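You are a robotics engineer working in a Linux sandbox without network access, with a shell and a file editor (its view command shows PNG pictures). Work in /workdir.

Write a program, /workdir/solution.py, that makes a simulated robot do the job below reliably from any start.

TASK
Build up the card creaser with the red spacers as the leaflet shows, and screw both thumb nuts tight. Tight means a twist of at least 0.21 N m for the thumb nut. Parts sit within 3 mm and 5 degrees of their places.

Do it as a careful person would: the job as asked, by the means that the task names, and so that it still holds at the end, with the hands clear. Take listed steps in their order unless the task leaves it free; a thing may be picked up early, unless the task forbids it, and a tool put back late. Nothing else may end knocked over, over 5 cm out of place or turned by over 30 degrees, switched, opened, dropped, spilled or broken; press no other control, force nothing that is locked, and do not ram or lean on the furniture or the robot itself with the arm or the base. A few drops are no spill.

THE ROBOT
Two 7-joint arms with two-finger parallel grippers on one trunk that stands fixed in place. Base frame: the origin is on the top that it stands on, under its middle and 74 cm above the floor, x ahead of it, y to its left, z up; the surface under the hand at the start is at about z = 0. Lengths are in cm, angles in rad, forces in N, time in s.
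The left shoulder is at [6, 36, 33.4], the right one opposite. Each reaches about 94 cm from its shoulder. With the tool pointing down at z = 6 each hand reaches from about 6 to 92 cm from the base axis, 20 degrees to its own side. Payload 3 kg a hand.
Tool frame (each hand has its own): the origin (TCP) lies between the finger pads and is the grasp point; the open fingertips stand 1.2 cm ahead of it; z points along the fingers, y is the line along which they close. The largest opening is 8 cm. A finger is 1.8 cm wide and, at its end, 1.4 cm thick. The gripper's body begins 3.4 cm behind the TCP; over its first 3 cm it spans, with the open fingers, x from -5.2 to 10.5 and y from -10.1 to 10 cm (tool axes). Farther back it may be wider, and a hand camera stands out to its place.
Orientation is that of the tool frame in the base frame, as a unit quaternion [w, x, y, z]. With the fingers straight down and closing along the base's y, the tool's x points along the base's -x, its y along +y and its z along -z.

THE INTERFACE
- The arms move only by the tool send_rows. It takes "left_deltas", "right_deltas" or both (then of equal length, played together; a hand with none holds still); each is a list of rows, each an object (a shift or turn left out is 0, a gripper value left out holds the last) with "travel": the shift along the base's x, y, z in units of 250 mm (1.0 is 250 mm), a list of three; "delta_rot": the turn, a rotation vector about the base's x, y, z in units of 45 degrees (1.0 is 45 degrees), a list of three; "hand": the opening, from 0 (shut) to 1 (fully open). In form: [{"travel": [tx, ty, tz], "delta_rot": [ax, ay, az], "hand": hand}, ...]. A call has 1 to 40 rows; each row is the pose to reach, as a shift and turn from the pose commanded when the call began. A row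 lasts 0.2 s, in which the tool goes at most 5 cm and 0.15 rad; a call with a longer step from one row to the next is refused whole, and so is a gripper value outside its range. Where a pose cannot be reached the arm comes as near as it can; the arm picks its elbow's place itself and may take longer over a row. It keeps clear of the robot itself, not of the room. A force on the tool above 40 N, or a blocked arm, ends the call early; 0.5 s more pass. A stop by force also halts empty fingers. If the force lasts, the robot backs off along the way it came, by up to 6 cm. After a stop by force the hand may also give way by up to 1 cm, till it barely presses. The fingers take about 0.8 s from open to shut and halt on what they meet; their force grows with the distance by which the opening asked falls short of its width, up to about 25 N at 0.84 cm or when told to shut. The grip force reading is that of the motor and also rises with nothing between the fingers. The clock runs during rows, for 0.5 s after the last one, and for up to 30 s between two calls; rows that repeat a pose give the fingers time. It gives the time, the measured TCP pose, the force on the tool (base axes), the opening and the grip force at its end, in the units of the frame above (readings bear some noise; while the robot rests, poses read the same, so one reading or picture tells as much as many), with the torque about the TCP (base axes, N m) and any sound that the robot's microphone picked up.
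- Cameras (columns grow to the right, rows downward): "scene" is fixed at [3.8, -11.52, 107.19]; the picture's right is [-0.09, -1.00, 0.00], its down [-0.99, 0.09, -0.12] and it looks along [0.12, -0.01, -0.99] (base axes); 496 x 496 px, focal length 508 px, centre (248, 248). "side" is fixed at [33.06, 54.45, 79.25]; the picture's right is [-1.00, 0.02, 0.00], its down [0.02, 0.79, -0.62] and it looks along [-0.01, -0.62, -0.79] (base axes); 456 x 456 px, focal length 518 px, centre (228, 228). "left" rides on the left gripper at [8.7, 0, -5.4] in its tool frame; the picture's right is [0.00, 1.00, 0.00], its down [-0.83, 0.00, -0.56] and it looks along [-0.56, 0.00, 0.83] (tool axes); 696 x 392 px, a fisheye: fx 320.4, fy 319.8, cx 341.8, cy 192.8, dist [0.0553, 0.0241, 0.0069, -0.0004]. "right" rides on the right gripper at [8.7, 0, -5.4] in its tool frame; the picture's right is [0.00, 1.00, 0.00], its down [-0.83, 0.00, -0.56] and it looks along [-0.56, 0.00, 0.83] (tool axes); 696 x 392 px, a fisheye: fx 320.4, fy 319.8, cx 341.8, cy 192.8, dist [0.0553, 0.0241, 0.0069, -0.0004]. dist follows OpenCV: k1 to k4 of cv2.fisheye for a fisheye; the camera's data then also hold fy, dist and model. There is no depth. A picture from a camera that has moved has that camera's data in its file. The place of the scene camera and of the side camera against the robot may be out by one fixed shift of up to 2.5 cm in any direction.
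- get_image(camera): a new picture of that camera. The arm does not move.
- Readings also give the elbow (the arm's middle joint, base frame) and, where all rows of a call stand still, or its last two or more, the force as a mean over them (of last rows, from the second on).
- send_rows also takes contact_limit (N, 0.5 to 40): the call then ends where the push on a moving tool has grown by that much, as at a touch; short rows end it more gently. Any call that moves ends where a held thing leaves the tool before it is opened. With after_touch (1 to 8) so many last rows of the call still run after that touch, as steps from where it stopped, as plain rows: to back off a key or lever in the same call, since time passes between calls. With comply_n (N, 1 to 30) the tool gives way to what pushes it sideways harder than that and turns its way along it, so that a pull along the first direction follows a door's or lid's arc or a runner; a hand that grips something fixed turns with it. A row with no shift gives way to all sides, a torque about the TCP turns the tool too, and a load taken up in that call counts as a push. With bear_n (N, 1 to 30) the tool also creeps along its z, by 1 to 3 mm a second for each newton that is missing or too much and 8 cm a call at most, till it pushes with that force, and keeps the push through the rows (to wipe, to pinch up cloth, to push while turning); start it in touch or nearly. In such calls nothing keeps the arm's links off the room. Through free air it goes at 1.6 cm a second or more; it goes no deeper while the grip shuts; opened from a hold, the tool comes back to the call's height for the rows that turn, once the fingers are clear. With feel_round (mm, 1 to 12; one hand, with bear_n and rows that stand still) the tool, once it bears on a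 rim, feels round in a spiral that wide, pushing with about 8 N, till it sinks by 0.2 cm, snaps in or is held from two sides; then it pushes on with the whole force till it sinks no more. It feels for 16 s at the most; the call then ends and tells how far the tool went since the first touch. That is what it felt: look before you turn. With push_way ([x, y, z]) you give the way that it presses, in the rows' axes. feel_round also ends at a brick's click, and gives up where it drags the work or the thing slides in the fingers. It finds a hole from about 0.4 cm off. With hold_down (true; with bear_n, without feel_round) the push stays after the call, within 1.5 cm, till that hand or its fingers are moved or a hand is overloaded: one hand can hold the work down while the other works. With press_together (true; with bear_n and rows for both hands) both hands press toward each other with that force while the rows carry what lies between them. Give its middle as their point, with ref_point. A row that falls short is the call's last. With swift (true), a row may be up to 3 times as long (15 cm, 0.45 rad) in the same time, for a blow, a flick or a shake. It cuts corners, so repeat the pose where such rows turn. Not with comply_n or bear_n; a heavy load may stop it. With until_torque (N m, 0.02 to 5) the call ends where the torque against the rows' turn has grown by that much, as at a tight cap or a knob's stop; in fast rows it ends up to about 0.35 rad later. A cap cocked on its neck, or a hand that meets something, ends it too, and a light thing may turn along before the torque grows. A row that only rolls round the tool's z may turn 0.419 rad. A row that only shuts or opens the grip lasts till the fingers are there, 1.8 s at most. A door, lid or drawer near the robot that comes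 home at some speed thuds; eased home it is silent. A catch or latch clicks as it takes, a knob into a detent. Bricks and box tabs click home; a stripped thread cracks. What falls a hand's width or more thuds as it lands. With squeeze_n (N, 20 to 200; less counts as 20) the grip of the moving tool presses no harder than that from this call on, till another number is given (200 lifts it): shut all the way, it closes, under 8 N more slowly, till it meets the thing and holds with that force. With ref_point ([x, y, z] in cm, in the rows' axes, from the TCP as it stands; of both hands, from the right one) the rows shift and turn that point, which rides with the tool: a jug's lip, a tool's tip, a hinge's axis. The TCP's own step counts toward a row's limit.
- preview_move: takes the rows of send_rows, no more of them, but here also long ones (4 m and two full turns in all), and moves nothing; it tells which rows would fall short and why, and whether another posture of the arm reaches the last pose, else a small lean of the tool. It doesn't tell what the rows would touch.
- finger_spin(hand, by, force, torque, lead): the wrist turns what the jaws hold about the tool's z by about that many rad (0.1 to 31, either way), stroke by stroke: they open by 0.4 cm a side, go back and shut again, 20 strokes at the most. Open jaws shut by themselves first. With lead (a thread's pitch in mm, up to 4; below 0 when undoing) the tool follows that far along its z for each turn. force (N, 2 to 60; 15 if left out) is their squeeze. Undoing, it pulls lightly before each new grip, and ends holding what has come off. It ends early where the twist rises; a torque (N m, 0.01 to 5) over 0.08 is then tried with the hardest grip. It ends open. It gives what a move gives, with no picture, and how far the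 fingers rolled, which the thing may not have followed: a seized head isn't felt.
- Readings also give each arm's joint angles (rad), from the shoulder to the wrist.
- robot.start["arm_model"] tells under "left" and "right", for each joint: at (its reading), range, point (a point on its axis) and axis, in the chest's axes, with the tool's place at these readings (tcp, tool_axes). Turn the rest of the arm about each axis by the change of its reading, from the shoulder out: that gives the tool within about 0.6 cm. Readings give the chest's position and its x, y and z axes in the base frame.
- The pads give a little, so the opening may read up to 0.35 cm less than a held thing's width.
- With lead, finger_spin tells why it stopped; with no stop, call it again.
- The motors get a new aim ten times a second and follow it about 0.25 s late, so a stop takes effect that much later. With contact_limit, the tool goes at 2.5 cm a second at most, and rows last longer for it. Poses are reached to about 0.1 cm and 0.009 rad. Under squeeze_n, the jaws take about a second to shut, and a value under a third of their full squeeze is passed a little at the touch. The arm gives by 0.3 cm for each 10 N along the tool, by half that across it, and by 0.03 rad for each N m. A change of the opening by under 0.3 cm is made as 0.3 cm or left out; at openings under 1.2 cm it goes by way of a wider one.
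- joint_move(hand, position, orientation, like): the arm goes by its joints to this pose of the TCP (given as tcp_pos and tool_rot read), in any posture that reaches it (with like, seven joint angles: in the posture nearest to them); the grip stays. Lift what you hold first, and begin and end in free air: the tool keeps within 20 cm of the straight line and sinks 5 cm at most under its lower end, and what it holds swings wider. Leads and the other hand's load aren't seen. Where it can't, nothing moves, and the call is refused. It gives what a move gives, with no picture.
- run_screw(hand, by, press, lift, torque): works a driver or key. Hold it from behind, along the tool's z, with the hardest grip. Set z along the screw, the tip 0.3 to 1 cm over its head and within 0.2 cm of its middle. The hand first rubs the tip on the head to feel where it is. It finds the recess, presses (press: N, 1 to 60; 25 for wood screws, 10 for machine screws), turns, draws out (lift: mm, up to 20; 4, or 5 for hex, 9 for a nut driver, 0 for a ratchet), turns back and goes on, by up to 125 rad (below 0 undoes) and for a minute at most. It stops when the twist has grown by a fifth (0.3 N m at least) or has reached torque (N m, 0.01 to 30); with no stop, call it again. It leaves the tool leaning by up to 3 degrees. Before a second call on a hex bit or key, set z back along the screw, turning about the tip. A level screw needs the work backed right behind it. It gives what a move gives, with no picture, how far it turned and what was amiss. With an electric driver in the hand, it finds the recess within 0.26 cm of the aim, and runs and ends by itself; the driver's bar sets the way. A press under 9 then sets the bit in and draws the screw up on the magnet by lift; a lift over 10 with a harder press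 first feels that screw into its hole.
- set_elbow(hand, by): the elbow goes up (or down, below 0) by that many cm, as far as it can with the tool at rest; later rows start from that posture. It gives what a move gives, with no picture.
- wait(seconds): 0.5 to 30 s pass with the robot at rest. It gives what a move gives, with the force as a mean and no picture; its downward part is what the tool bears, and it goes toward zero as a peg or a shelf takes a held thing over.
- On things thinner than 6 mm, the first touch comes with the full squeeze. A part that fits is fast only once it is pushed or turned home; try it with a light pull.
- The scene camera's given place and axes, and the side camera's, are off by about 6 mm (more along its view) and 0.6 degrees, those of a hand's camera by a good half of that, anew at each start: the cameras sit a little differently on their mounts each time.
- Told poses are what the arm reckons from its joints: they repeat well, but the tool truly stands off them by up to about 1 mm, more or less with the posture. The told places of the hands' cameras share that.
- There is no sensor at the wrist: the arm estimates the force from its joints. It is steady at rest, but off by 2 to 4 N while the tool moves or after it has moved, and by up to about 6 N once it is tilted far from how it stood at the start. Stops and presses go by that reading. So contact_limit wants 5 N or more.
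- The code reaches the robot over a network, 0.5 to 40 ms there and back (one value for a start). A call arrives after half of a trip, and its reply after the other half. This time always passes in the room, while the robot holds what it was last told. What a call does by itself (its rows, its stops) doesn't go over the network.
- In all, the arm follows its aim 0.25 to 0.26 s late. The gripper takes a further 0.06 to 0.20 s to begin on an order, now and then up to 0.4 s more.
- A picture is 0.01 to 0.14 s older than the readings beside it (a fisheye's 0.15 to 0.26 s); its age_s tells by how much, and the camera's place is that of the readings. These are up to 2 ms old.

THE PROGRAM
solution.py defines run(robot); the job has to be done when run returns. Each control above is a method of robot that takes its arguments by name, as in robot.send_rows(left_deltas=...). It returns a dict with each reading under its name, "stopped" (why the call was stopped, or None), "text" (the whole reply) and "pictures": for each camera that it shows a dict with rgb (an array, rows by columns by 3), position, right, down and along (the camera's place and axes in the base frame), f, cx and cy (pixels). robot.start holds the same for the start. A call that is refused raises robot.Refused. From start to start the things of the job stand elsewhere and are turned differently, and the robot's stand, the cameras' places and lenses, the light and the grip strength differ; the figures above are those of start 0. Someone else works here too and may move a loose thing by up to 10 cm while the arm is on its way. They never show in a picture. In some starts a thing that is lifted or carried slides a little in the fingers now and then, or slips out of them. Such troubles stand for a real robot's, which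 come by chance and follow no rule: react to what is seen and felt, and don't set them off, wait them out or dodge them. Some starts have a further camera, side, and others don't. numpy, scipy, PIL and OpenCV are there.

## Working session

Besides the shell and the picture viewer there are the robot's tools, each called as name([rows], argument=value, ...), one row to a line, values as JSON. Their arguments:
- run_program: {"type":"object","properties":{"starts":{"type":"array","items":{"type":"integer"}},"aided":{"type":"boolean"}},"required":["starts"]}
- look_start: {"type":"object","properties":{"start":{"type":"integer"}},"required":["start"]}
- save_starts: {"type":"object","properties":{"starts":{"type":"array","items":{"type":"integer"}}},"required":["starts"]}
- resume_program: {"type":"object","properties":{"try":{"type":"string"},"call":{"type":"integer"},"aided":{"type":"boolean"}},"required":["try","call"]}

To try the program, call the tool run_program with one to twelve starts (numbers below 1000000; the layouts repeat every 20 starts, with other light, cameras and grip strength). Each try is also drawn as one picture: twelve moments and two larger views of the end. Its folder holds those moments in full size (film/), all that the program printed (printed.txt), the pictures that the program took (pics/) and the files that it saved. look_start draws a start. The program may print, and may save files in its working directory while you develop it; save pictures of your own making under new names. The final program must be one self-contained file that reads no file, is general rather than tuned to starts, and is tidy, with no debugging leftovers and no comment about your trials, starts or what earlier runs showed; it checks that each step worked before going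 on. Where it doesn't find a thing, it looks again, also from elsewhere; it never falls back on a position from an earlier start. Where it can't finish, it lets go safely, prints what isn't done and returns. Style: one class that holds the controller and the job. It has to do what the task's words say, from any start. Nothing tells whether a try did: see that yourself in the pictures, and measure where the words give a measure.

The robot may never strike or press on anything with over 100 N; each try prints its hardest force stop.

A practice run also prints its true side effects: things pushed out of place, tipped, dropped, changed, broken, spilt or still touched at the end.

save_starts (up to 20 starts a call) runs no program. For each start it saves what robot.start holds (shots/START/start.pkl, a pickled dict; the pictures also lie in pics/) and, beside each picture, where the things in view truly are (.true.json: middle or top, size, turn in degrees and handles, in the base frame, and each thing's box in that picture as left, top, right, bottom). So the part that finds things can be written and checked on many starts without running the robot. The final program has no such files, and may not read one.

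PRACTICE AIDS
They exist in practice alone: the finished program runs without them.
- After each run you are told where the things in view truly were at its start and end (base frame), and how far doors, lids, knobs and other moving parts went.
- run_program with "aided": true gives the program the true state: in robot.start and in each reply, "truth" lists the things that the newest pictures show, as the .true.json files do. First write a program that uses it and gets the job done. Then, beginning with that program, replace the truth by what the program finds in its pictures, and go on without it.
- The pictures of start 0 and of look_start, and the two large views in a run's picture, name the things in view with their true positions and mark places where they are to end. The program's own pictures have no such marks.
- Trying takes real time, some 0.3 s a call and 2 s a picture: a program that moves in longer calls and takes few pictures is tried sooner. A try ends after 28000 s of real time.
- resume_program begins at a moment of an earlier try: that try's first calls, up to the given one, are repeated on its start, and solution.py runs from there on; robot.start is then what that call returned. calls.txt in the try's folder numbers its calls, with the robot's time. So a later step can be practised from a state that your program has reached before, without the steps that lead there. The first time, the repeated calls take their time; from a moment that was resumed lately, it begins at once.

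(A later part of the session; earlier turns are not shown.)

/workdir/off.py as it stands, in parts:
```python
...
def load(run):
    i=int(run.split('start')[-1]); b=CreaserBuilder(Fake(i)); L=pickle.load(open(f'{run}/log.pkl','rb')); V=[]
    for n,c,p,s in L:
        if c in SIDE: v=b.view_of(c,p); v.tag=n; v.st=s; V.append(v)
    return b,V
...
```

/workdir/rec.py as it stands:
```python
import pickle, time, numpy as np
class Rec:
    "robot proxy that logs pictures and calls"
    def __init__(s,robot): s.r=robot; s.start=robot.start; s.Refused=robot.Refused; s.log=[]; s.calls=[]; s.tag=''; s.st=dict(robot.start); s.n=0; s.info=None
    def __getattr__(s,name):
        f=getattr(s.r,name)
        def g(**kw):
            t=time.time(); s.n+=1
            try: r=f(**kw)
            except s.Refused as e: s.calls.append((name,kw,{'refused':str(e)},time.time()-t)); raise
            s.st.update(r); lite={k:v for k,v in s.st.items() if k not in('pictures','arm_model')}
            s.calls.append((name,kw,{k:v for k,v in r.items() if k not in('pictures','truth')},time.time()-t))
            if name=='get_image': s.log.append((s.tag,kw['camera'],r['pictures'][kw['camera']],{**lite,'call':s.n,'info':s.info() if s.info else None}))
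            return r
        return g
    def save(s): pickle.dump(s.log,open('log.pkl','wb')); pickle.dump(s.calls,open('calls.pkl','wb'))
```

run_program(starts=[180,181,182,183,184,185,186,187,188,189,190,191])

```text
start 180: the program ran to its end; ended at 1337 s after 747 calls; force stops 0; side effects: none; picture: runs/042_start180/film.png
truly, at the start (base frame, cm): steel collar middle [15.7, 0.8, 0.6], turned 99.0 degrees; creasing wheel middle [17.5, 22.4, 0.8], turned 59.0 degrees; long spacer middle [38.2, 26.4, 2.4], turned -80.0 degrees; creasing wheel middle [32.6, 14.6, 0.8], turned -110.0 degrees; steel collar middle [33.4, -7.5, 0.6], turned 88.0 degrees; steel collar middle [25.2, 13.5, 0.6], turned 100.0 degrees; rubber roller middle [40.4, -9.9, 0.8], turned -103.0 degrees; long spacer middle [29.6, -45.8, 2.4], turned 34.0 degrees; rubber roller middle [30.6, -14.4, 0.8], turned 89.0 degrees; steel collar middle [9.5, -24.1, 0.6], turned -140.0 degrees; shaft bridge middle [35.4, -23.8, 0.5], turned 29.0 degrees; thumb nut middle [13.7, -14.2, 0.9], turned -9.0 degrees; thumb nut middle [33.0, -36.5, 0.9], turned -2.0 degrees; creaser leaflet middle [57.2, -10.5, 13.3], turned -90.0 degrees
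truly, at the end (base frame, cm): steel collar middle [23.5, -5.8, 2.0], turned -98.0 degrees; creasing wheel middle [23.5, -0.2, 9.8], turned 74.0 degrees; long spacer middle [23.5, -0.2, 6.6], turned -81.0 degrees; creasing wheel middle [23.5, -0.2, 3.4], turned -109.0 degrees; steel collar middle [23.5, -0.2, 2.0], turned 57.0 degrees; steel collar middle [23.5, -0.2, 11.2], turned 71.0 degrees; rubber roller middle [23.5, -5.8, 9.8], turned -29.0 degrees; long spacer middle [23.5, -5.9, 6.6], turned -147.0 degrees; rubber roller middle [23.5, -5.8, 3.4], turned 105.0 degrees; steel collar middle [23.5, -5.9, 11.2], turned 47.0 degrees; shaft bridge middle [23.5, -3.0, 12.4], turned 90.0 degrees; thumb nut middle [23.5, -0.2, 13.8], turned -90.0 degrees; thumb nut middle [23.5, -5.9, 13.8], turned -53.0 degrees
Setback: the collar is not between the fingers.
Setback: the collar is not between the fingers.
The creaser is built and both nuts are tight.

start 181: the program ran to its end; ended at 1357 s after 708 calls; force stops 0; side effects: none; picture: runs/042_start181/film.png
truly, at the start (base frame, cm): steel collar middle [31.4, 37.9, 0.6], turned 99.0 degrees; creasing wheel middle [6.8, 12.4, 0.8], turned -142.0 degrees; long spacer middle [26.6, 27.3, 2.4], turned -90.0 degrees; creasing wheel middle [44.9, 43.7, 0.8], turned -177.0 degrees; steel collar middle [30.4, 21.7, 0.6], turned 65.0 degrees; steel collar middle [11.8, -18.0, 0.6], turned 159.0 degrees; rubber roller middle [32.6, -29.4, 0.8], turned -173.0 degrees; long spacer middle [24.4, -14.2, 2.4], turned 86.0 degrees; rubber roller middle [37.4, -0.4, 0.8], turned -109.0 degrees; steel collar middle [37.6, 25.9, 0.6], turned -167.0 degrees; shaft bridge middle [38.6, 12.1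, 0.5], turned 113.0 degrees; thumb nut middle [47.0, 26.4, 0.9], turned 103.0 degrees; thumb nut middle [21.3, -8.1, 0.9], turned -55.0 degrees; creaser leaflet middle [58.4, -3.3, 13.3], turned -87.0 degrees; short spacer middle [25.0, 39.0, 1.6], turned -90.0 degrees
truly, at the end (base frame, cm): steel collar middle [23.5, 4.2, 11.2], turned -165.0 degrees; creasing wheel middle [23.5, 9.9, 9.8], turned -142.0 degrees; long spacer middle [23.5, 4.2, 6.6], turned -61.0 degrees; creasing wheel middle [23.5, 9.9, 3.4], turned -117.0 degrees; steel collar middle [23.5, 9.8, 2.0], turned 170.0 degrees; steel collar middle [23.5, 9.9, 11.2], turned -140.0 degrees; rubber roller middle [23.5, 4.1, 9.8], turned 172.0 degrees; long spacer middle [23.5, 9.9, 6.6], turned 103.0 degrees; rubber roller middle [23.5, 4.1, 3.4], turned -106.0 degrees; steel collar middle [23.5, 4.2, 2.0], turned 169.0 degrees; shaft bridge middle [23.6, 7.1, 12.4], turned 90.0 degrees; thumb nut middle [23.5, 4.2, 13.8], turned -38.0 degrees; thumb nut middle [23.5, 9.9, 13.8], turned -150.0 degrees
Setback: the collar slipped out of the fingers.
Setback: the collar is no longer where it was.
The creaser is built and both nuts are tight.

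start 182: the program ran to its end; ended at 1152 s after 692 calls; force stops 0; side effects: none; picture: runs/042_start182/film.png
truly, at the start (base frame, cm): steel collar middle [14.0, 25.5, 0.6], turned -2.0 degrees; creasing wheel middle [24.6, 36.1, 0.8], turned -89.0 degrees; long spacer middle [9.6, 16.6, 2.4], turned 30.0 degrees; creasing wheel middle [33.7, 12.0, 0.8], turned -99.0 degrees; steel collar middle [31.9, 32.8, 0.6], turned 162.0 degrees; steel collar middle [10.9, 9.8, 0.6], turned 177.0 degrees; rubber roller middle [35.7, -18.4, 0.8], turned -170.0 degrees; long spacer middle [39.3, -28.4, 2.4], turned -113.0 degrees; rubber roller middle [11.4, -12.3, 0.8], turned -103.0 degrees; steel collar middle [36.2, -41.8, 0.6], turned 82.0 degrees; shaft bridge middle [24.4, 18.9, 0.5], turned -75.0 degrees; thumb nut middle [28.5, -15.3, 0.9], turned 134.0 degrees; thumb nut middle [16.7, -22.4, 0.9], turned -21.0 degrees; short spacer middle [25.0, -35.0, 1.6], turned -90.0 degrees; creaser leaflet middle [56.2, -9.7, 13.3], turned -102.0 degrees
truly, at the end (base frame, cm): steel collar middle [23.5, -5.8, 11.2], turned 96.0 degrees; creasing wheel middle [23.5, -0.1, 9.8], turned 92.0 degrees; long spacer middle [23.5, -5.9, 6.6], turned -15.0 degrees; creasing wheel middle [23.5, -0.1, 3.4], turned -102.0 degrees; steel collar middle [23.5, -0.1, 2.0], turned 146.0 degrees; steel collar middle [23.5, -0.1, 11.2], turned -123.0 degrees; rubber roller middle [23.5, -5.9, 3.4], turned 142.0 degrees; long spacer middle [23.5, -0.1, 6.6], turned 130.0 degrees; rubber roller middle [23.5, -5.8, 9.8], turned -14.0 degrees; steel collar middle [23.5, -5.8, 2.0], turned -91.0 degrees; shaft bridge middle [23.5, -3.0, 12.4], turned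 -90.0 degrees; thumb nut middle [23.5, -0.1, 13.8], turned 60.0 degrees; thumb nut middle [23.5, -5.8, 13.8], turned -112.0 degrees
The creaser is built and both nuts are tight.

start 183: the program ran to its end; ended at 1856 s after 906 calls; force stops 0; side effects: none; picture: runs/042_start183/film.png
truly, at the start (base frame, cm): steel collar middle [41.3, 19.4, 0.6], turned -127.0 degrees; creasing wheel middle [27.6, 32.1, 0.8], turned 101.0 degrees; long spacer middle [36.0, 33.4, 2.4], turned -144.0 degrees; creasing wheel middle [7.7, 13.4, 0.8], turned 117.0 degrees; steel collar middle [30.7, 15.4, 0.6], turned 135.0 degrees; steel collar middle [12.9, 6.1, 0.6], turned -104.0 degrees; rubber roller middle [41.7, -9.9, 0.8], turned -161.0 degrees; long spacer middle [31.6, -24.6, 2.4], turned -59.0 degrees; rubber roller middle [42.8, -22.6, 0.8], turned -51.0 degrees; steel collar middle [32.1, -11.8, 0.6], turned 39.0 degrees; shaft bridge middle [42.1, 1.7, 0.5], turned -63.0 degrees; thumb nut middle [28.6, -1.9, 0.9], turned -93.0 degrees; thumb nut middle [31.5, 23.9, 0.9], turned 13.0 degrees; creaser leaflet middle [58.7, 12.9, 13.3], turned -92.0 degrees; short spacer middle [25.0, 39.0, 1.6], turned -90.0 degrees
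truly, at the end (base frame, cm): steel collar middle [23.5, 9.9, 11.2], turned -74.0 degrees; creasing wheel middle [23.5, 9.9, 9.8], turned 162.0 degrees; long spacer middle [23.5, 4.1, 6.6], turned -104.0 degrees; creasing wheel middle [23.5, 9.8, 3.4], turned -108.0 degrees; steel collar middle [23.5, 9.9, 2.0], turned -132.0 degrees; steel collar middle [23.5, 4.2, 11.2], turned -105.0 degrees; rubber roller middle [23.5, 4.2, 3.4], turned -131.0 degrees; long spacer middle [23.5, 9.9, 6.6], turned -29.0 degrees; rubber roller middle [23.5, 4.1, 9.8], turned -51.0 degrees; steel collar middle [23.5, 4.1, 2.0], turned 41.0 degrees; shaft bridge middle [23.5, 7.1, 12.4], turned -90.0 degrees; thumb nut middle [23.5, 4.2, 13.8], turned 130.0 degrees; thumb nut middle [23.5, 9.9, 13.8], turned -96.0 degrees
Setback: the collar slipped out of the fingers.
Setback: the spacer slipped out of the fingers.
Setback: the collar slipped out of the fingers.
Setback: the collar slipped out of the fingers.
Setback: the nut does not get tight.
The creaser is built and both nuts are tight.

start 184: the program ran to its end; ended at 1257 s after 703 calls; force stops 0; side effects: none; picture: runs/042_start184/film.png
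truly, at the start (base frame, cm): steel collar middle [29.0, -31.4, 0.6], turned 141.0 degrees; creasing wheel middle [35.0, -0.3, 0.8], turned 175.0 degrees; long spacer middle [23.6, 12.2, 2.4], turned -92.0 degrees; creasing wheel middle [23.2, 27.0, 0.8], turned -29.0 degrees; steel collar middle [46.4, 20.1, 0.6], turned -54.0 degrees; steel collar middle [29.5, -25.1, 0.6], turned -76.0 degrees; rubber roller middle [7.4, -19.3, 0.8], turned -79.0 degrees; long spacer middle [33.4, -43.1, 2.4], turned 23.0 degrees; rubber roller middle [17.3, -28.8, 0.8], turned -8.0 degrees; steel collar middle [14.0, -4.8, 0.6], turned 123.0 degrees; shaft bridge middle [48.6, -40.2, 0.5], turned -44.0 degrees; thumb nut middle [40.0, -25.3, 0.9], turned -5.0 degrees; thumb nut middle [32.2, 9.0, 0.9], turned 46.0 degrees; creaser leaflet middle [57.4, -10.8, 13.3], turned -89.0 degrees; short spacer middle [25.0, -45.0, 1.6], turned -90.0 degrees
truly, at the end (base frame, cm): steel collar middle [23.5, -10.2, 11.2], turned 140.0 degrees; creasing wheel middle [23.5, -10.2, 3.4], turned 177.0 degrees; long spacer middle [23.5, -10.2, 6.6], turned -76.0 degrees; creasing wheel middle [23.5, -10.2, 9.8], turned 35.0 degrees; steel collar middle [23.5, -15.9, 2.0], turned -83.0 degrees; steel collar middle [23.5, -10.2, 2.0], turned -62.0 degrees; rubber roller middle [23.5, -15.9, 9.8], turned -30.0 degrees; long spacer middle [23.5, -15.8, 6.6], turned 171.0 degrees; rubber roller middle [23.5, -15.8, 3.4], turned 111.0 degrees; steel collar middle [23.5, -15.8, 11.2], turned 45.0 degrees; shaft bridge middle [23.6, -13.0, 12.4], turned 90.0 degrees; thumb nut middle [23.5, -15.8, 13.8], turned -159.0 degrees; thumb nut middle [23.5, -10.1, 13.8], turned -45.0 degrees
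Setback: the spacer is no longer where it was.
The creaser is built and both nuts are tight.

start 185: the program ran to its end; ended at 1102 s after 577 calls; force stops 0; side effects: none; picture: runs/042_start185/film.png
truly, at the start (base frame, cm): steel collar middle [29.7, 8.5, 0.6], turned -47.0 degrees; creasing wheel middle [11.3, 5.5, 0.8], turned 179.0 degrees; long spacer middle [38.8, 28.8, 2.4], turned 48.0 degrees; creasing wheel middle [32.1, 31.4, 0.8], turned 177.0 degrees; steel collar middle [32.8, 3.1, 0.6], turned 173.0 degrees; steel collar middle [23.8, -20.5, 0.6], turned -41.0 degrees; rubber roller middle [32.3, -29.3, 0.8], turned -72.0 degrees; long spacer middle [22.2, -29.2, 2.4], turned 98.0 degrees; rubber roller middle [47.4, -32.4, 0.8], turned 121.0 degrees; steel collar middle [30.5, -5.3, 0.6], turned -132.0 degrees; shaft bridge middle [33.2, -16.5, 0.5], turned -75.0 degrees; thumb nut middle [41.9, -2.0, 0.9], turned -176.0 degrees; thumb nut middle [15.0, -19.7, 0.9], turned 105.0 degrees; creaser leaflet middle [57.2, 1.2, 13.3], turned -87.0 degrees; short spacer middle [25.0, -35.0, 1.6], turned -90.0 degrees
truly, at the end (base frame, cm): steel collar middle [23.5, -0.1, 11.2], turned 27.0 degrees; creasing wheel middle [23.5, -0.1, 9.8], turned -136.0 degrees; long spacer middle [23.5, -0.2, 6.6], turned 47.0 degrees; creasing wheel middle [23.5, -0.1, 3.4], turned -107.0 degrees; steel collar middle [23.5, -0.1, 2.0], turned -157.0 degrees; steel collar middle [23.5, -5.9, 11.2], turned -12.0 degrees; rubber roller middle [23.5, -5.8, 3.4], turned -26.0 degrees; long spacer middle [23.5, -5.9, 6.6], turned -82.0 degrees; rubber roller middle [23.5, -5.8, 9.8], turned 166.0 degrees; steel collar middle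 [23.5, -5.8, 2.0], turned -56.0 degrees; shaft bridge middle [23.6, -3.0, 12.4], turned -90.0 degrees; thumb nut middle [23.5, -0.1, 13.8], turned 166.0 degrees; thumb nut middle [23.5, -5.8, 13.8], turned -49.0 degrees
The creaser is built and both nuts are tight.

start 186: the program ran to its end; ended at 1220 s after 655 calls; force stops 0; side effects: none; picture: runs/042_start186/film.png
truly, at the start (base frame, cm): steel collar middle [42.9, 9.2, 0.6], turned -168.0 degrees; creasing wheel middle [10.5, 1.2, 0.8], turned 166.0 degrees; long spacer middle [27.3, 23.1, 2.4], turned -35.0 degrees; creasing wheel middle [39.8, 23.6, 0.8], turned 141.0 degrees; steel collar middle [15.9, -16.5, 0.6], turned -104.0 degrees; steel collar middle [32.7, -22.3, 0.6], turned -99.0 degrees; rubber roller middle [26.0, -26.4, 0.8], turned -96.0 degrees; long spacer middle [22.4, -14.1, 2.4], turned 49.0 degrees; rubber roller middle [39.7, -27.5, 0.8], turned -161.0 degrees; steel collar middle [32.2, -15.9, 0.6], turned -160.0 degrees; shaft bridge middle [37.3, 3.3, 0.5], turned -176.0 degrees; thumb nut middle [17.9, 18.0, 0.9], turned 1.0 degrees; thumb nut middle [35.9, -43.9, 0.9], turned 119.0 degrees; creaser leaflet middle [58.6, 8.3, 13.3], turned -88.0 degrees; short spacer middle [25.0, -35.0, 1.6], turned -90.0 degrees
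truly, at the end (base frame, cm): steel collar middle [23.5, -0.2, 11.2], turned 117.0 degrees; creasing wheel middle [23.5, -0.1, 3.4], turned 117.0 degrees; long spacer middle [23.5, -5.9, 6.6], turned -50.0 degrees; creasing wheel middle [23.5, -0.2, 9.8], turned 105.0 degrees; steel collar middle [23.5, -0.2, 2.0], turned -73.0 degrees; steel collar middle [23.5, -5.9, 11.2], turned -84.0 degrees; rubber roller middle [23.5, -5.8, 9.8], turned -96.0 degrees; long spacer middle [23.5, -0.1, 6.6], turned 94.0 degrees; rubber roller middle [23.5, -5.9, 3.4], turned -162.0 degrees; steel collar middle [23.5, -5.9, 2.0], turned -117.0 degrees; shaft bridge middle [23.6, -3.0, 12.4], turned -90.0 degrees; thumb nut middle [23.5, -0.2, 13.8], turned -111.0 degrees; thumb nut middle [23.5, -5.9, 13.8], turned 37.0 degrees
Setback: the wheel is no longer where it was.
Setback: the wheel slipped out of the fingers.
Setback: the wheel slipped out of the fingers.
The creaser is built and both nuts are tight.

start 187: the program ran to its end; ended at 1255 s after 688 calls; force stops 0; side effects: none; picture: runs/042_start187/film.png
truly, at the start (base frame, cm): steel collar middle [35.2, 0.4, 0.6], turned 132.0 degrees; creasing wheel middle [7.5, 23.0, 0.8], turned 152.0 degrees; long spacer middle [28.5, 34.3, 2.4], turned 3.0 degrees; creasing wheel middle [22.6, 16.7, 0.8], turned 154.0 degrees; steel collar middle [38.2, 25.6, 0.6], turned 30.0 degrees; steel collar middle [37.1, -8.3, 0.6], turned 160.0 degrees; rubber roller middle [5.9, -13.0, 0.8], turned -68.0 degrees; long spacer middle [40.9, -44.5, 2.4], turned 70.0 degrees; rubber roller middle [10.6, -0.3, 0.8], turned 140.0 degrees; steel collar middle [41.9, -17.8, 0.6], turned 115.0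 degrees; shaft bridge middle [33.2, -26.0, 0.5], turned 127.0 degrees; thumb nut middle [36.0, -13.8, 0.9], turned -5.0 degrees; thumb nut middle [15.2, -25.4, 0.9], turned 73.0 degrees; creaser leaflet middle [57.0, -7.3, 13.3], turned -89.0 degrees; short spacer middle [25.0, -35.0, 1.6], turned -90.0 degrees
truly, at the end (base frame, cm): steel collar middle [23.5, -0.2, 2.0], turned 102.0 degrees; creasing wheel middle [23.5, -0.2, 9.8], turned -43.0 degrees; long spacer middle [23.5, -5.9, 6.6], turned -147.0 degrees; creasing wheel middle [23.5, -0.2, 3.4], turned 139.0 degrees; steel collar middle [23.5, -5.9, 11.2], turned 29.0 degrees; steel collar middle [23.5, -0.1, 11.2], turned -116.0 degrees; rubber roller middle [23.5, -5.9, 9.8], turned 97.0 degrees; long spacer middle [23.5, -0.1, 6.6], turned 149.0 degrees; rubber roller middle [23.5, -5.8, 3.4], turned -174.0 degrees; steel collar middle [23.5, -5.9, 2.0], turned -164.0 degrees; shaft bridge middle [23.5, -2.9, 12.4], turned 90.0 degrees; thumb nut middle [23.5, -0.1, 13.8], turned -95.0 degrees; thumb nut middle [23.5, -5.9, 13.8], turned 148.0 degrees
Setback: the right arm has no clear way to [13.  5.  6.].
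Setback: the collar is not between the fingers.
Setback: the wheel is not between the fingers.
The creaser is built and both nuts are tight.

start 188: the program ran to its end; ended at 1083 s after 585 calls; force stops 0; side effects: none; picture: runs/042_start188/film.png
truly, at the start (base frame, cm): steel collar middle [38.4, -1.4, 0.6], turned 107.0 degrees; creasing wheel middle [23.3, 11.3, 0.8], turned 1.0 degrees; long spacer middle [33.6, 17.5, 2.4], turned 90.0 degrees; creasing wheel middle [11.3, -13.0, 0.8], turned -83.0 degrees; steel collar middle [32.1, -10.9, 0.6], turned -82.0 degrees; steel collar middle [23.1, 1.5, 0.6], turned 34.0 degrees; rubber roller middle [42.4, -43.4, 0.8], turned -173.0 degrees; long spacer middle [32.8, -36.9, 2.4], turned 96.0 degrees; rubber roller middle [32.3, -28.1, 0.8], turned -15.0 degrees; steel collar middle [32.4, -0.2, 0.6], turned -161.0 degrees; shaft bridge middle [20.5, -33.4, 0.5], turned -169.0 degrees; thumb nut middle [44.9, 17.6, 0.9], turned 16.0 degrees; thumb nut middle [16.5, 4.1, 0.9], turned -50.0 degrees; creaser leaflet middle [57.6, -14.5, 13.3], turned -91.0 degrees; short spacer middle [25.0, -45.0, 1.6], turned -90.0 degrees
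truly, at the end (base frame, cm): steel collar middle [23.5, -15.9, 11.2], turned 62.0 degrees; creasing wheel middle [23.5, -10.2, 3.4], turned 31.0 degrees; long spacer middle [23.5, -10.2, 6.6], turned 75.0 degrees; creasing wheel middle [23.5, -10.1, 9.8], turned 157.0 degrees; steel collar middle [23.5, -10.2, 2.0], turned -14.0 degrees; steel collar middle [23.5, -15.8, 2.0], turned 44.0 degrees; rubber roller middle [23.5, -15.9, 9.8], turned 127.0 degrees; long spacer middle [23.5, -15.9, 6.6], turned 97.0 degrees; rubber roller middle [23.5, -15.9, 3.4], turned 0.0 degrees; steel collar middle [23.5, -10.2, 11.2], turned -162.0 degrees; shaft bridge middle [23.5, -13.0, 12.4], turned -90.0 degrees; thumb nut middle [23.5, -15.8, 13.8], turned -102.0 degrees; thumb nut middle [23.5, -10.1, 13.8], turned -102.0 degrees
Setback: the left arm has no clear way to [ 38. -21.   7.].
The creaser is built and both nuts are tight.

start 189: the program ran to its end; ended at 1141 s after 599 calls; force stops 0; side effects: none; picture: runs/042_start189/film.png
truly, at the start (base frame, cm): steel collar middle [29.9, -17.4, 0.6], turned -40.0 degrees; creasing wheel middle [19.9, 17.5, 0.8], turned -87.0 degrees; long spacer middle [20.9, 9.7, 2.4], turned -143.0 degrees; creasing wheel middle [45.8, 32.0, 0.8], turned -175.0 degrees; steel collar middle [32.6, 10.4, 0.6], turned -128.0 degrees; steel collar middle [35.0, -9.1, 0.6], turned 79.0 degrees; rubber roller middle [37.1, -31.5, 0.8], turned 13.0 degrees; long spacer middle [49.6, -32.9, 2.4], turned -20.0 degrees; rubber roller middle [13.2, -16.4, 0.8], turned 96.0 degrees; steel collar middle [14.3, 2.6, 0.6], turned 81.0 degrees; shaft bridge middle [40.4, 21.1, 0.5], turned -135.0 degrees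; thumb nut middle [21.5, -28.5, 0.9], turned 68.0 degrees; thumb nut middle [40.9, -18.2, 0.9], turned 103.0 degrees; creaser leaflet middle [57.0, -5.6, 13.3], turned -92.0 degrees; short spacer middle [25.0, -35.0, 1.6], turned -90.0 degrees
truly, at the end (base frame, cm): steel collar middle [23.5, -5.9, 11.2], turned -25.0 degrees; creasing wheel middle [23.5, -0.2, 3.4], turned -132.0 degrees; long spacer middle [23.5, -0.1, 6.6], turned 172.0 degrees; creasing wheel middle [23.5, -0.2, 9.8], turned -170.0 degrees; steel collar middle [23.5, -0.1, 11.2], turned -158.0 degrees; steel collar middle [23.5, -5.9, 2.0], turned 65.0 degrees; rubber roller middle [23.5, -5.9, 9.8], turned 26.0 degrees; long spacer middle [23.5, -5.8, 6.6], turned 100.0 degrees; rubber roller middle [23.5, -5.9, 3.4], turned 133.0 degrees; steel collar middle [23.5, -0.2, 2.0], turned 145.0 degrees; shaft bridge middle [23.6, -3.0, 12.4], turned -90.0 degrees; thumb nut middle [23.5, -5.8, 13.8], turned -59.0 degrees; thumb nut middle [23.5, -0.1, 13.8], turned 78.0 degrees
Setback: the collar slipped out of the fingers.
The creaser is built and both nuts are tight.

start 190: the program ran to its end; ended at 1294 s after 664 calls; force stops 0; side effects: none; picture: runs/042_start190/film.png
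truly, at the start (base frame, cm): steel collar middle [22.3, -12.7, 0.6], turned 174.0 degrees; creasing wheel middle [16.5, 21.4, 0.8], turned 153.0 degrees; long spacer middle [23.7, 32.7, 2.4], turned 28.0 degrees; creasing wheel middle [39.1, 33.5, 0.8], turned 155.0 degrees; steel collar middle [31.5, 38.3, 0.6], turned 176.0 degrees; steel collar middle [35.5, -4.8, 0.6], turned -46.0 degrees; rubber roller middle [13.3, -7.0, 0.8], turned 34.0 degrees; long spacer middle [14.9, 11.1, 2.4], turned 165.0 degrees; rubber roller middle [31.2, -12.8, 0.8], turned -105.0 degrees; steel collar middle [40.7, -8.2, 0.6], turned -101.0 degrees; shaft bridge middle [36.7, 8.9, 0.5], turned -11.0 degrees; thumb nut middle [34.4, 2.9, 0.9], turned -88.0 degrees; thumb nut middle [26.9, -19.8, 0.9], turned -120.0 degrees; creaser leaflet middle [58.5, 13.0, 13.3], turned -87.0 degrees
truly, at the end (base frame, cm): steel collar middle [23.5, 4.2, 2.0], turned -170.0 degrees; creasing wheel middle [23.5, 9.9, 3.4], turned 92.0 degrees; long spacer middle [23.5, 4.2, 6.6], turned 15.0 degrees; creasing wheel middle [23.5, 9.9, 9.8], turned 140.0 degrees; steel collar middle [23.5, 4.2, 11.2], turned 161.0 degrees; steel collar middle [23.5, 9.8, 2.0], turned -28.0 degrees; rubber roller middle [23.5, 4.2, 9.8], turned -85.0 degrees; long spacer middle [23.5, 9.9, 6.6], turned 135.0 degrees; rubber roller middle [23.5, 4.2, 3.4], turned -105.0 degrees; steel collar middle [23.5, 9.9, 11.2], turned -71.0 degrees; shaft bridge middle [23.5, 7.0, 12.4], turned -90.0 degrees; thumb nut middle [23.5, 9.9, 13.8], turned 89.0 degrees; thumb nut middle [23.5, 4.2, 13.8], turned 157.0 degrees
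Setback: the collar slipped out of the fingers.
Setback: the collar is not between the fingers.
The creaser is built and both nuts are tight.

start 191: the program ran to its end; ended at 1151 s after 634 calls; force stops 0; side effects: none; picture: runs/042_start191/film.png
truly, at the start (base frame, cm): steel collar middle [36.8, 5.3, 0.6], turned 71.0 degrees; creasing wheel middle [5.9, 14.2, 0.8], turned -52.0 degrees; long spacer middle [32.4, 19.4, 2.4], turned -1.0 degrees; creasing wheel middle [35.7, -4.4, 0.8], turned 109.0 degrees; steel collar middle [10.9, 2.1, 0.6], turned -26.0 degrees; steel collar middle [12.9, -4.9, 0.6], turned 96.0 degrees; rubber roller middle [27.5, -24.8, 0.8], turned -136.0 degrees; long spacer middle [17.3, -15.8, 2.4], turned 104.0 degrees; rubber roller middle [37.6, -17.2, 0.8], turned 37.0 degrees; steel collar middle [14.0, -23.3, 0.6], turned 11.0 degrees; shaft bridge middle [9.8, -12.6, 0.5], turned 134.0 degrees; thumb nut middle [36.6, 34.8, 0.9], turned -138.0 degrees; thumb nut middle [16.7, 11.0, 0.9], turned -165.0 degrees; creaser leaflet middle [55.9, -2.7, 13.3], turned -89.0 degrees; short spacer middle [25.0, -35.0, 1.6], turned -90.0 degrees
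truly, at the end (base frame, cm): steel collar middle [23.5, -5.9, 2.0], turned 27.0 degrees; creasing wheel middle [23.5, -0.2, 9.8], turned 9.0 degrees; long spacer middle [23.5, -5.8, 6.6], turned -16.0 degrees; creasing wheel middle [23.5, -0.2, 3.4], turned 79.0 degrees; steel collar middle [23.5, -0.1, 11.2], turned -25.0 degrees; steel collar middle [23.5, -0.1, 2.0], turned 38.0 degrees; rubber roller middle [23.5, -5.8, 9.8], turned -122.0 degrees; long spacer middle [23.5, -0.2, 6.6], turned 105.0 degrees; rubber roller middle [23.5, -5.9, 3.4], turned -21.0 degrees; steel collar middle [23.5, -5.8, 11.2], turned -3.0 degrees; shaft bridge middle [23.5, -3.0, 12.4], turned -90.0 degrees; thumb nut middle [23.5, -5.8, 13.8], turned 107.0 degrees; thumb nut middle [23.5, -0.1, 13.8], turned 98.0 degrees
The creaser is built and both nuts are tight.
```

```bash
cd /workdir; ls runs/042_start183; grep -n "finger_spin" runs/042_start183/calls.txt; tail -5 runs/042_start183/calls.txt; cat runs/042_start183/printed.txt; ls runs/042_start183/pics | tail -30
```

```text
calls.txt
film
film.png
pics
printed.txt
solution.py
726:726 1164.4 s finger_spin
727:727 1225.8 s finger_spin
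728:728 1255.5 s finger_spin
729:729 1285.2 s finger_spin
730:730 1305.7 s finger_spin
731:731 1326.8 s finger_spin
732:732 1338.7 s finger_spin
813:813 1529.7 s finger_spin
826:826 1570.4 s finger_spin
881:881 1695.6 s finger_spin
882:882 1763.4 s finger_spin
895:895 1830.0 s finger_spin
896:896 1842.9 s finger_spin
902 1850.9 s joint_move
903 1852.0 s wait
904 1852.0 s get_image
905 1854.0 s joint_move
906 1855.9 s joint_move
Setback: the collar slipped out of the fingers.
Setback: the spacer slipped out of the fingers.
Setback: the collar slipped out of the fingers.
Setback: the collar slipped out of the fingers.
Setback: the nut does not get tight.
The creaser is built and both nuts are tight.
866_right.json
866_right.png
869_right.json
869_right.png
891_right.json
891_right.png
894_right.json
894_right.png
900_right.json
900_right.png
904_right.json
904_right.png
907_right.json
907_right.png
910_right.json
910_right.png
917_right.json
917_right.png
925_left.json
925_left.png
929_left.json
929_left.png
932_left.json
932_left.png
937_left.json
937_left.png
963_left.json
963_left.png
966_left.json
966_left.png
```

View /workdir/runs/042_start183/film.png

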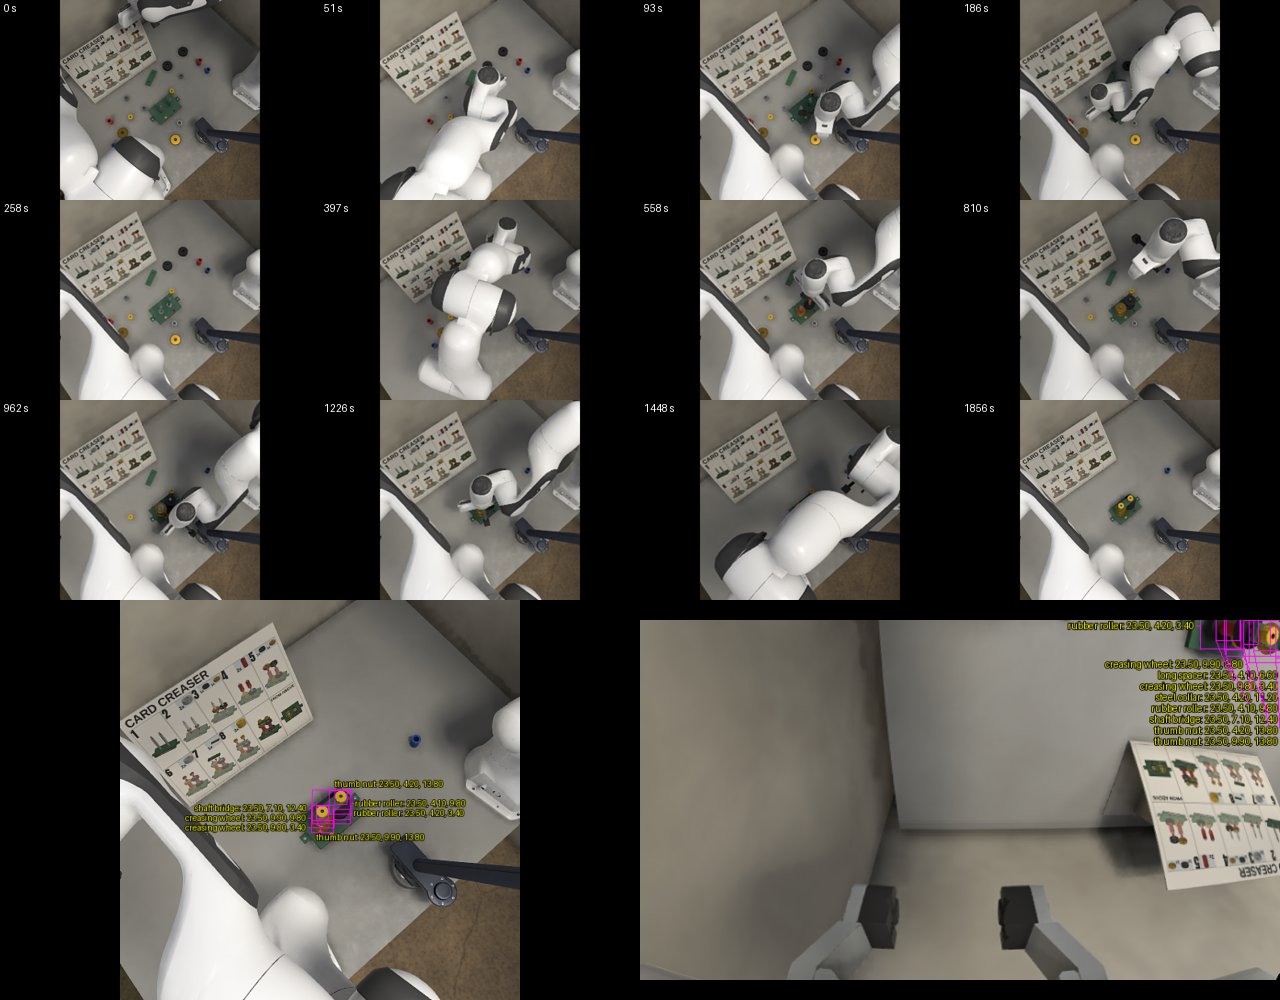

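```bash
cd /workdir; sed -n 712,745p runs/042_start183/calls.txt; sed -n 795,832p runs/042_start183/calls.txt; sed -n 876,900p runs/042_start183/calls.txt; cat devwrap.py | head -120
```

```text
712 1088.2 s wait
713 1088.2 s get_image
714 1089.3 s send_rows
715 1090.3 s wait
716 1090.3 s get_image
717 1091.9 s send_rows
718 1092.8 s joint_move
719 1094.4 s joint_move
720 1095.5 s wait
721 1095.5 s get_image
722 1096.2 s joint_move
723 1099.0 s send_rows
724 1101.0 s send_rows
725 1103.1 s send_rows
726 1164.4 s finger_spin
727 1225.8 s finger_spin
728 1255.5 s finger_spin
729 1285.2 s finger_spin
730 1305.7 s finger_spin
731 1326.8 s finger_spin
732 1338.7 s finger_spin
733 1342.6 s send_rows
734 1343.8 s send_rows
735 1348.8 s send_rows
736 1349.8 s send_rows
737 1351.9 s send_rows
738 1352.8 s send_rows
739 1357.9 s send_rows
740 1358.8 s send_rows
741 1360.9 s send_rows
742 1362.0 s send_rows
743 1367.1 s send_rows
744 1368.0 s send_rows
745 1368.7 s send_rows
795 1498.4 s wait
796 1498.4 s get_image
797 1501.3 s joint_move
798 1502.3 s wait
799 1502.3 s get_image
800 1503.3 s send_rows
801 1506.2 s joint_move
802 1507.2 s wait
803 1507.2 s get_image
804 1507.3 s preview_move
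805 1511.4 s send_rows
806 1512.4 s wait
807 1512.4 s get_image
808 1513.4 s send_rows
809 1514.4 s wait
810 1514.4 s get_image
811 1516.5 s send_rows
812 1518.3 s send_rows
813 1529.7 s finger_spin
814 1532.8 s send_rows
815 1533.9 s send_rows
816 1539.0 s send_rows
817 1539.9 s send_rows
818 1542.0 s send_rows
819 1543.1 s send_rows
820 1548.2 s send_rows
821 1549.2 s send_rows
822 1551.2 s send_rows
823 1552.2 s send_rows
824 1557.3 s send_rows
825 1558.2 s send_rows
826 1570.4 s finger_spin
827 1571.1 s send_rows
828 1572.2 s send_rows
829 1574.2 s joint_move
830 1575.2 s wait
831 1575.2 s get_image
832 1578.1 s joint_move
876 1626.3 s get_image
877 1627.1 s joint_move
878 1629.6 s send_rows
879 1631.7 s send_rows
880 1633.6 s send_rows
881 1695.6 s finger_spin
882 1763.4 s finger_spin
883 1765.7 s send_rows
884 1766.8 s send_rows
885 1771.9 s send_rows
886 1773.0 s send_rows
887 1775.1 s send_rows
888 1776.0 s send_rows
889 1781.1 s send_rows
890 1782.0 s send_rows
891 1784.1 s send_rows
892 1785.2 s send_rows
893 1790.3 s send_rows
894 1791.2 s send_rows
895 1830.0 s finger_spin
896 1842.9 s finger_spin
897 1843.6 s send_rows
898 1844.7 s send_rows
899 1847.1 s joint_move
900 1848.1 s wait
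import sys; sys.path.insert(0,'/workdir')
import dev
def run(robot): dev.main(robot)
```

```bash
cd /workdir; cat > exp13.py <<'E'
import numpy as np
def run(robot):
    hand = "right" if robot.start["right_tcp_pos"][2] < 25 else "left"
    print(hand, robot.start[hand+"_tcp_pos"], robot.start[hand+"_opening"])
    rolled = 0
    for _ in range(7):
        r = robot.finger_spin(hand=hand, by=float(np.clip(36 - rolled, 4, 18)), lead=1.25, torque=0.26)
        rolled += r.get("fingers rolled", 0)
        print(r["t"], r[hand+"_tcp_pos"], r[hand+"_force"], r[hand+"_opening"], r.get("fingers rolled"), r.get("strokes"), r["stopped"])
        print("   ", r["text"].split("chest axes")[1][60:].replace("\n", " | "))
E
cp exp13.py solution.py
```

```text
(no output)
```

resume_program(try="runs/042_start183", call=725)

```text
start 183: the program ran to its end; ended at 1364 s after 7 calls; force stops 0; side effects: none; picture: runs/043_start183/film.png
truly, at the start (base frame, cm): steel collar middle [41.3, 19.4, 0.6], turned -127.0 degrees; creasing wheel middle [27.6, 32.1, 0.8], turned 101.0 degrees; long spacer middle [36.0, 33.4, 2.4], turned -144.0 degrees; creasing wheel middle [7.7, 13.4, 0.8], turned 117.0 degrees; steel collar middle [30.7, 15.4, 0.6], turned 135.0 degrees; steel collar middle [12.9, 6.1, 0.6], turned -104.0 degrees; rubber roller middle [41.7, -9.9, 0.8], turned -161.0 degrees; long spacer middle [31.6, -24.6, 2.4], turned -59.0 degrees; rubber roller middle [42.8, -22.6, 0.8], turned -51.0 degrees; steel collar middle [32.1, -11.8, 0.6], turned 39.0 degrees; shaft bridge middle [42.1, 1.7, 0.5], turned -63.0 degrees; thumb nut middle [28.6, -1.9, 0.9], turned -93.0 degrees; thumb nut middle [31.5, 23.9, 0.9], turned 13.0 degrees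; creaser leaflet middle [58.7, 12.9, 13.3], turned -92.0 degrees; short spacer middle [25.0, 39.0, 1.6], turned -90.0 degrees
truly, at the end (base frame, cm): steel collar middle [23.5, 9.9, 11.2], turned -74.0 degrees; creasing wheel middle [23.5, 9.9, 9.8], turned 162.0 degrees; long spacer middle [23.5, 4.1, 6.6], turned -104.0 degrees; creasing wheel middle [23.5, 9.8, 3.4], turned -108.0 degrees; steel collar middle [23.5, 9.9, 2.0], turned -132.0 degrees; steel collar middle [23.5, 4.2, 11.2], turned -105.0 degrees; rubber roller middle [23.5, 4.2, 3.4], turned -131.0 degrees; long spacer middle [23.5, 9.9, 6.6], turned -29.0 degrees; rubber roller middle [23.5, 4.1, 9.8], turned -51.0 degrees; steel collar middle [23.5, 4.1, 2.0], turned 41.0 degrees; shaft bridge middle [23.5, 7.1, 12.4], turned -90.0 degrees; thumb nut middle [28.6, -1.9, 0.9], turned -93.0 degrees; thumb nut middle [23.5, 9.9, 13.8], turned -91.0 degrees; short spacer middle [25.0, 39.0, 1.6], turned -90.0 degrees; creaser leaflet middle [58.7, 12.9, 13.3], turned -92.0 degrees; short spacer middle [25.0, -25.0, 1.6], turned -90.0 degrees
right [23.56, 9.88, 15.3] 2.73
1164.4 [23.45, 9.87, 14.92] [0.3, 0.5, -0.5] 4.24 17.104 6 None
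    s rolled: 17.104 | strokes: 6
1225.8 [23.45, 9.89, 14.58] [0.2, -0.8, -0.7] 4.27 15.533 6 None
    s rolled: 15.533 | strokes: 6
1255.5 [23.46, 9.88, 14.67] [0.2, -0.2, -1.2] 4.32 3.997 3 None
    s rolled: 3.997 | strokes: 3
1285.2 [23.5, 9.89, 14.67] [-0.1, -0.3, -0.6] 4.24 3.997 3 None
    s rolled: 3.997 | strokes: 3
1305.7 [23.47, 10.02, 14.66] [-0.6, -0.2, -0.2] 4.24 3.997 3 None
    s rolled: 3.997 | strokes: 3
1326.8 [23.53, 9.77, 14.66] [-0.3, -0.6, -0.3] 4.29 3.997 3 None
    s rolled: 3.997 | strokes: 3
1363.5 [23.62, 9.78, 14.64] [0.7, 1.3, -1.3] 4.16 3.997 4 None
    s rolled: 3.997 | strokes: 4
```

```bash
cd /workdir; cp final2.py solution.py
```

```text
(no output)
```

```bash
cd /workdir; ls -t *.py | head -80; ls *.md *.txt 2>/dev/null; grep -l "torque" exp*.py; cat dev.py
```

```text
solution.py
exp13.py
final2.py
core.py
ed28.py
t54.py
t48.py
ed27.py
exp11.py
ed26.py
exp12.py
ed25.py
t53.py
t52.py
t50.py
ed24.py
ed23.py
final1.py
t51.py
t49.py
devwrap.py
ed22.py
ed21.py
core_before21.py
t47.py
t46.py
t45.py
t37.py
ed20.py
ed19.py
t44.py
ed18.py
t42.py
ed17.py
t43.py
ed16.py
ed15.py
t29.py
ed14.py
t41.py
t40.py
t39.py
t38.py
t36.py
mkcal.py
t35.py
t34.py
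ed13.py
core_before13.py
t33.py
exp10.py
ed12.py
ed11.py
t32.py
exp9.py
t4.py
dev.py
ed10.py
t31.py
t30.py
ed9.py
ed8.py
t28.py
exp8.py
t27.py
exp7.py
exp6.py
t26.py
fallback1.py
t25.py
off.py
mksurv.py
t24.py
exp5.py
ed7.py
t22.py
ed6.py
t23.py
ed5.py
exp4.py
o1.txt
o2.txt
exp13.py
exp4.py
exp6.py
import sys,time,pickle,inspect,traceback,builtins
sys.path.insert(0,'/workdir')
import core
from core import *
from rec import Rec
np.set_printoptions(precision=2,suppress=True,linewidth=200)
TRACE=['survey','take_aim','pick','set_down','bring_out','thread_on','inspect_hold','tighten','height_on_shaft','caught','lower','settle','recover','clear_round_base']
class Dev(CreaserBuilder):
    def __init__(s,robot):
        s.rec=Rec(robot); s.lines=[]; super().__init__(s.rec); s.lines=[]; s.t0=time.time(); s.fits=[]
        s.rec.info=lambda:dict(mounts=dict(s.mounts),base=s.base,held=s.held and Record(**vars(s.held)),aims=dict(s.aims),seat=sum(x.filled for x in s.seats),snap=pickle.dumps({k:v for k,v in vars(s).items() if k in('mounts','parts','base','leaflet','seats','aims','held','turned_down','in_doubt','commanded','phantoms','last_kind','setbacks')}))
    def say(s,*a): s.lines.append(f"[{s.rec.n} t{s.state['t']:.0f} r{time.time()-s.t0:.0f}] "+' '.join(str(x) for x in a))
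    def look(s,hand):
        s.rec.tag=inspect.stack()[1].function; v=super().look(hand); v.n=len(s.rec.log)-1; return v
    def call(s,control,**k):
        r=super().call(control,**k)
        if r.get('stopped') or control=='finger_spin':
            h=k.get('hand') or [x for x in SIDE if x+'_deltas' in k][0]
            s.say('   ',control,'STOP',str(r.get('stopped'))[:70],s.pose(h)[0],r.get(h+'_force'),r.get('fingers rolled',[l for l in r['text'].split('\n') if 'rolled' in l] or ''),'open',s.opening(h))
        snd=[l for l in r.get('text','').split('\n') if l.startswith(('sound','heard'))]
        if snd: s.say('    SOUND',snd)
        return r
    def fit(s,views,part,freedom,reaches=(5,3,2),frame=np.eye(3),calibrate=False):
        f=super().fit(views,part,freedom,reaches,frame,calibrate); who=inspect.stack()[1].function
        if who in('take','inspect_hold'):
            s.say('    fit',who,[v.n for v in views],f.centre,'d',(f.centre-part.centre)@frame*10,'rot',np.degrees(Rotation.from_matrix(frame.T@f.axes@part.axes.T@frame).as_rotvec()).round(1),f.agreement)
        return f
    def seek(s,view,part,freedom,shifts,frame=np.eye(3)):
        f=super().seek(view,part,freedom,shifts,frame); who=inspect.stack()[1].function
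        s.say('    seek',who,view.n,f.centre,'d',(f.centre-part.centre)@frame*10,'rot',np.degrees(Rotation.from_matrix(frame.T@f.axes@part.axes.T@frame).as_rotvec()).round(1),f.agreement,round(f.merit,2)); return f
    def survey(s):
        super().survey(); s.say('SURVEY',s.base.centre,{k[0][0]+str(k[1]):(v*10).round(1).tolist() for k,v in s.aims.items()},'missing',s.missing(),' '.join(f"{p.kind[:3]}{'' if s.upright(p) else '~'}{p.centre[0]:.1f},{p.centre[1]:.1f}/{p.merit:.2f}" for p in s.parts))
    def take(s,part,g):
        s.say('PICK',part.kind,part.centre,g.hand,np.degrees([g.yaw,g.tilt]).round(),'gap %.1f guard %.1f'%(g.gap,g.guard),'up',part.axes[2,2].round(2)); super().take(part,g); s.say('  held',s.held.centre,'open',s.opening(g.hand))
    def inspect_seat(s,hand,seat):
        p=super().inspect_seat(hand,seat); s.say('  SEAT',seat.kind,p and (((p.centre-seat.centre)*10).round(1).tolist(),p.agreement.round(2).tolist(),round(float(p.merit),2))); return p
    def set_down(s): super().set_down(); s.say("  SETDOWN",s.parts[-1].centre,"up",s.parts[-1].axes[2,2].round(2))
    def thread_on(s,seat):
        super().thread_on(seat); s.say('  ON',seat.kind,seat.sides,s.pose(s.held.hand)[0],'err',(s.pose(s.held.hand)[0]-s.seated_pose(seat)[0])*10)
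def main(robot,cls=Dev,job=None):
    b=cls(robot)
    def pr(*a): b.say('>>>',*a); builtins.print(f'[{b.rec.n}]',*a)
    core.print=pr
    try: job(b) if job else b.build()
    except Exception: tb=traceback.format_exc(); b.say(tb); builtins.print(tb[-900:])
    open('trace.txt','w').write('\n'.join(b.lines)+'\n'); b.rec.save(); builtins.print('real %.0f s'%(time.time()-b.t0))
def resumed(robot,layout):
    import pickle
    s=pickle.load(open(f'/workdir/shots/{layout%20}/start.pkl','rb'))
    for k in('arm_model','chest position'): robot.start.setdefault(k,s[k])
    return robot
```

```bash
cd /workdir; python3 - <<'E'
import glob,pickle,re
# finger_spin statistics of all dev runs
import collections
for d in sorted(glob.glob('runs/0[2-4]*_start*')):
    try: c=pickle.load(open(d+'/calls.pkl','rb'))
    except Exception as e: continue
    out=[]
    for name,args,rep in c:
        if name=='finger_spin' and isinstance(rep,dict):
            s=rep.get('stopped') or ''
            out.append(f"{rep.get('fingers rolled',0):.1f}{'T' if 'twist' in s else 'F' if 'force' in s else '-'}")
    g=[rep.get(h+'_grip_force') for name,args,rep in c if name=='send_rows' and isinstance(rep,dict) for h in ('left','right') if rep.get(h+'_grip_force',0)>20 and 2.5<rep.get(h+'_opening')<2.9]
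    import numpy as np
    if out: print(d, round(float(np.median(g)),1) if g else None, ' '.join(out))
E
```

```text
Traceback (most recent call last):
  File "<stdin>", line 8, in <module>
ValueError: too many values to unpack (expected 3)
```

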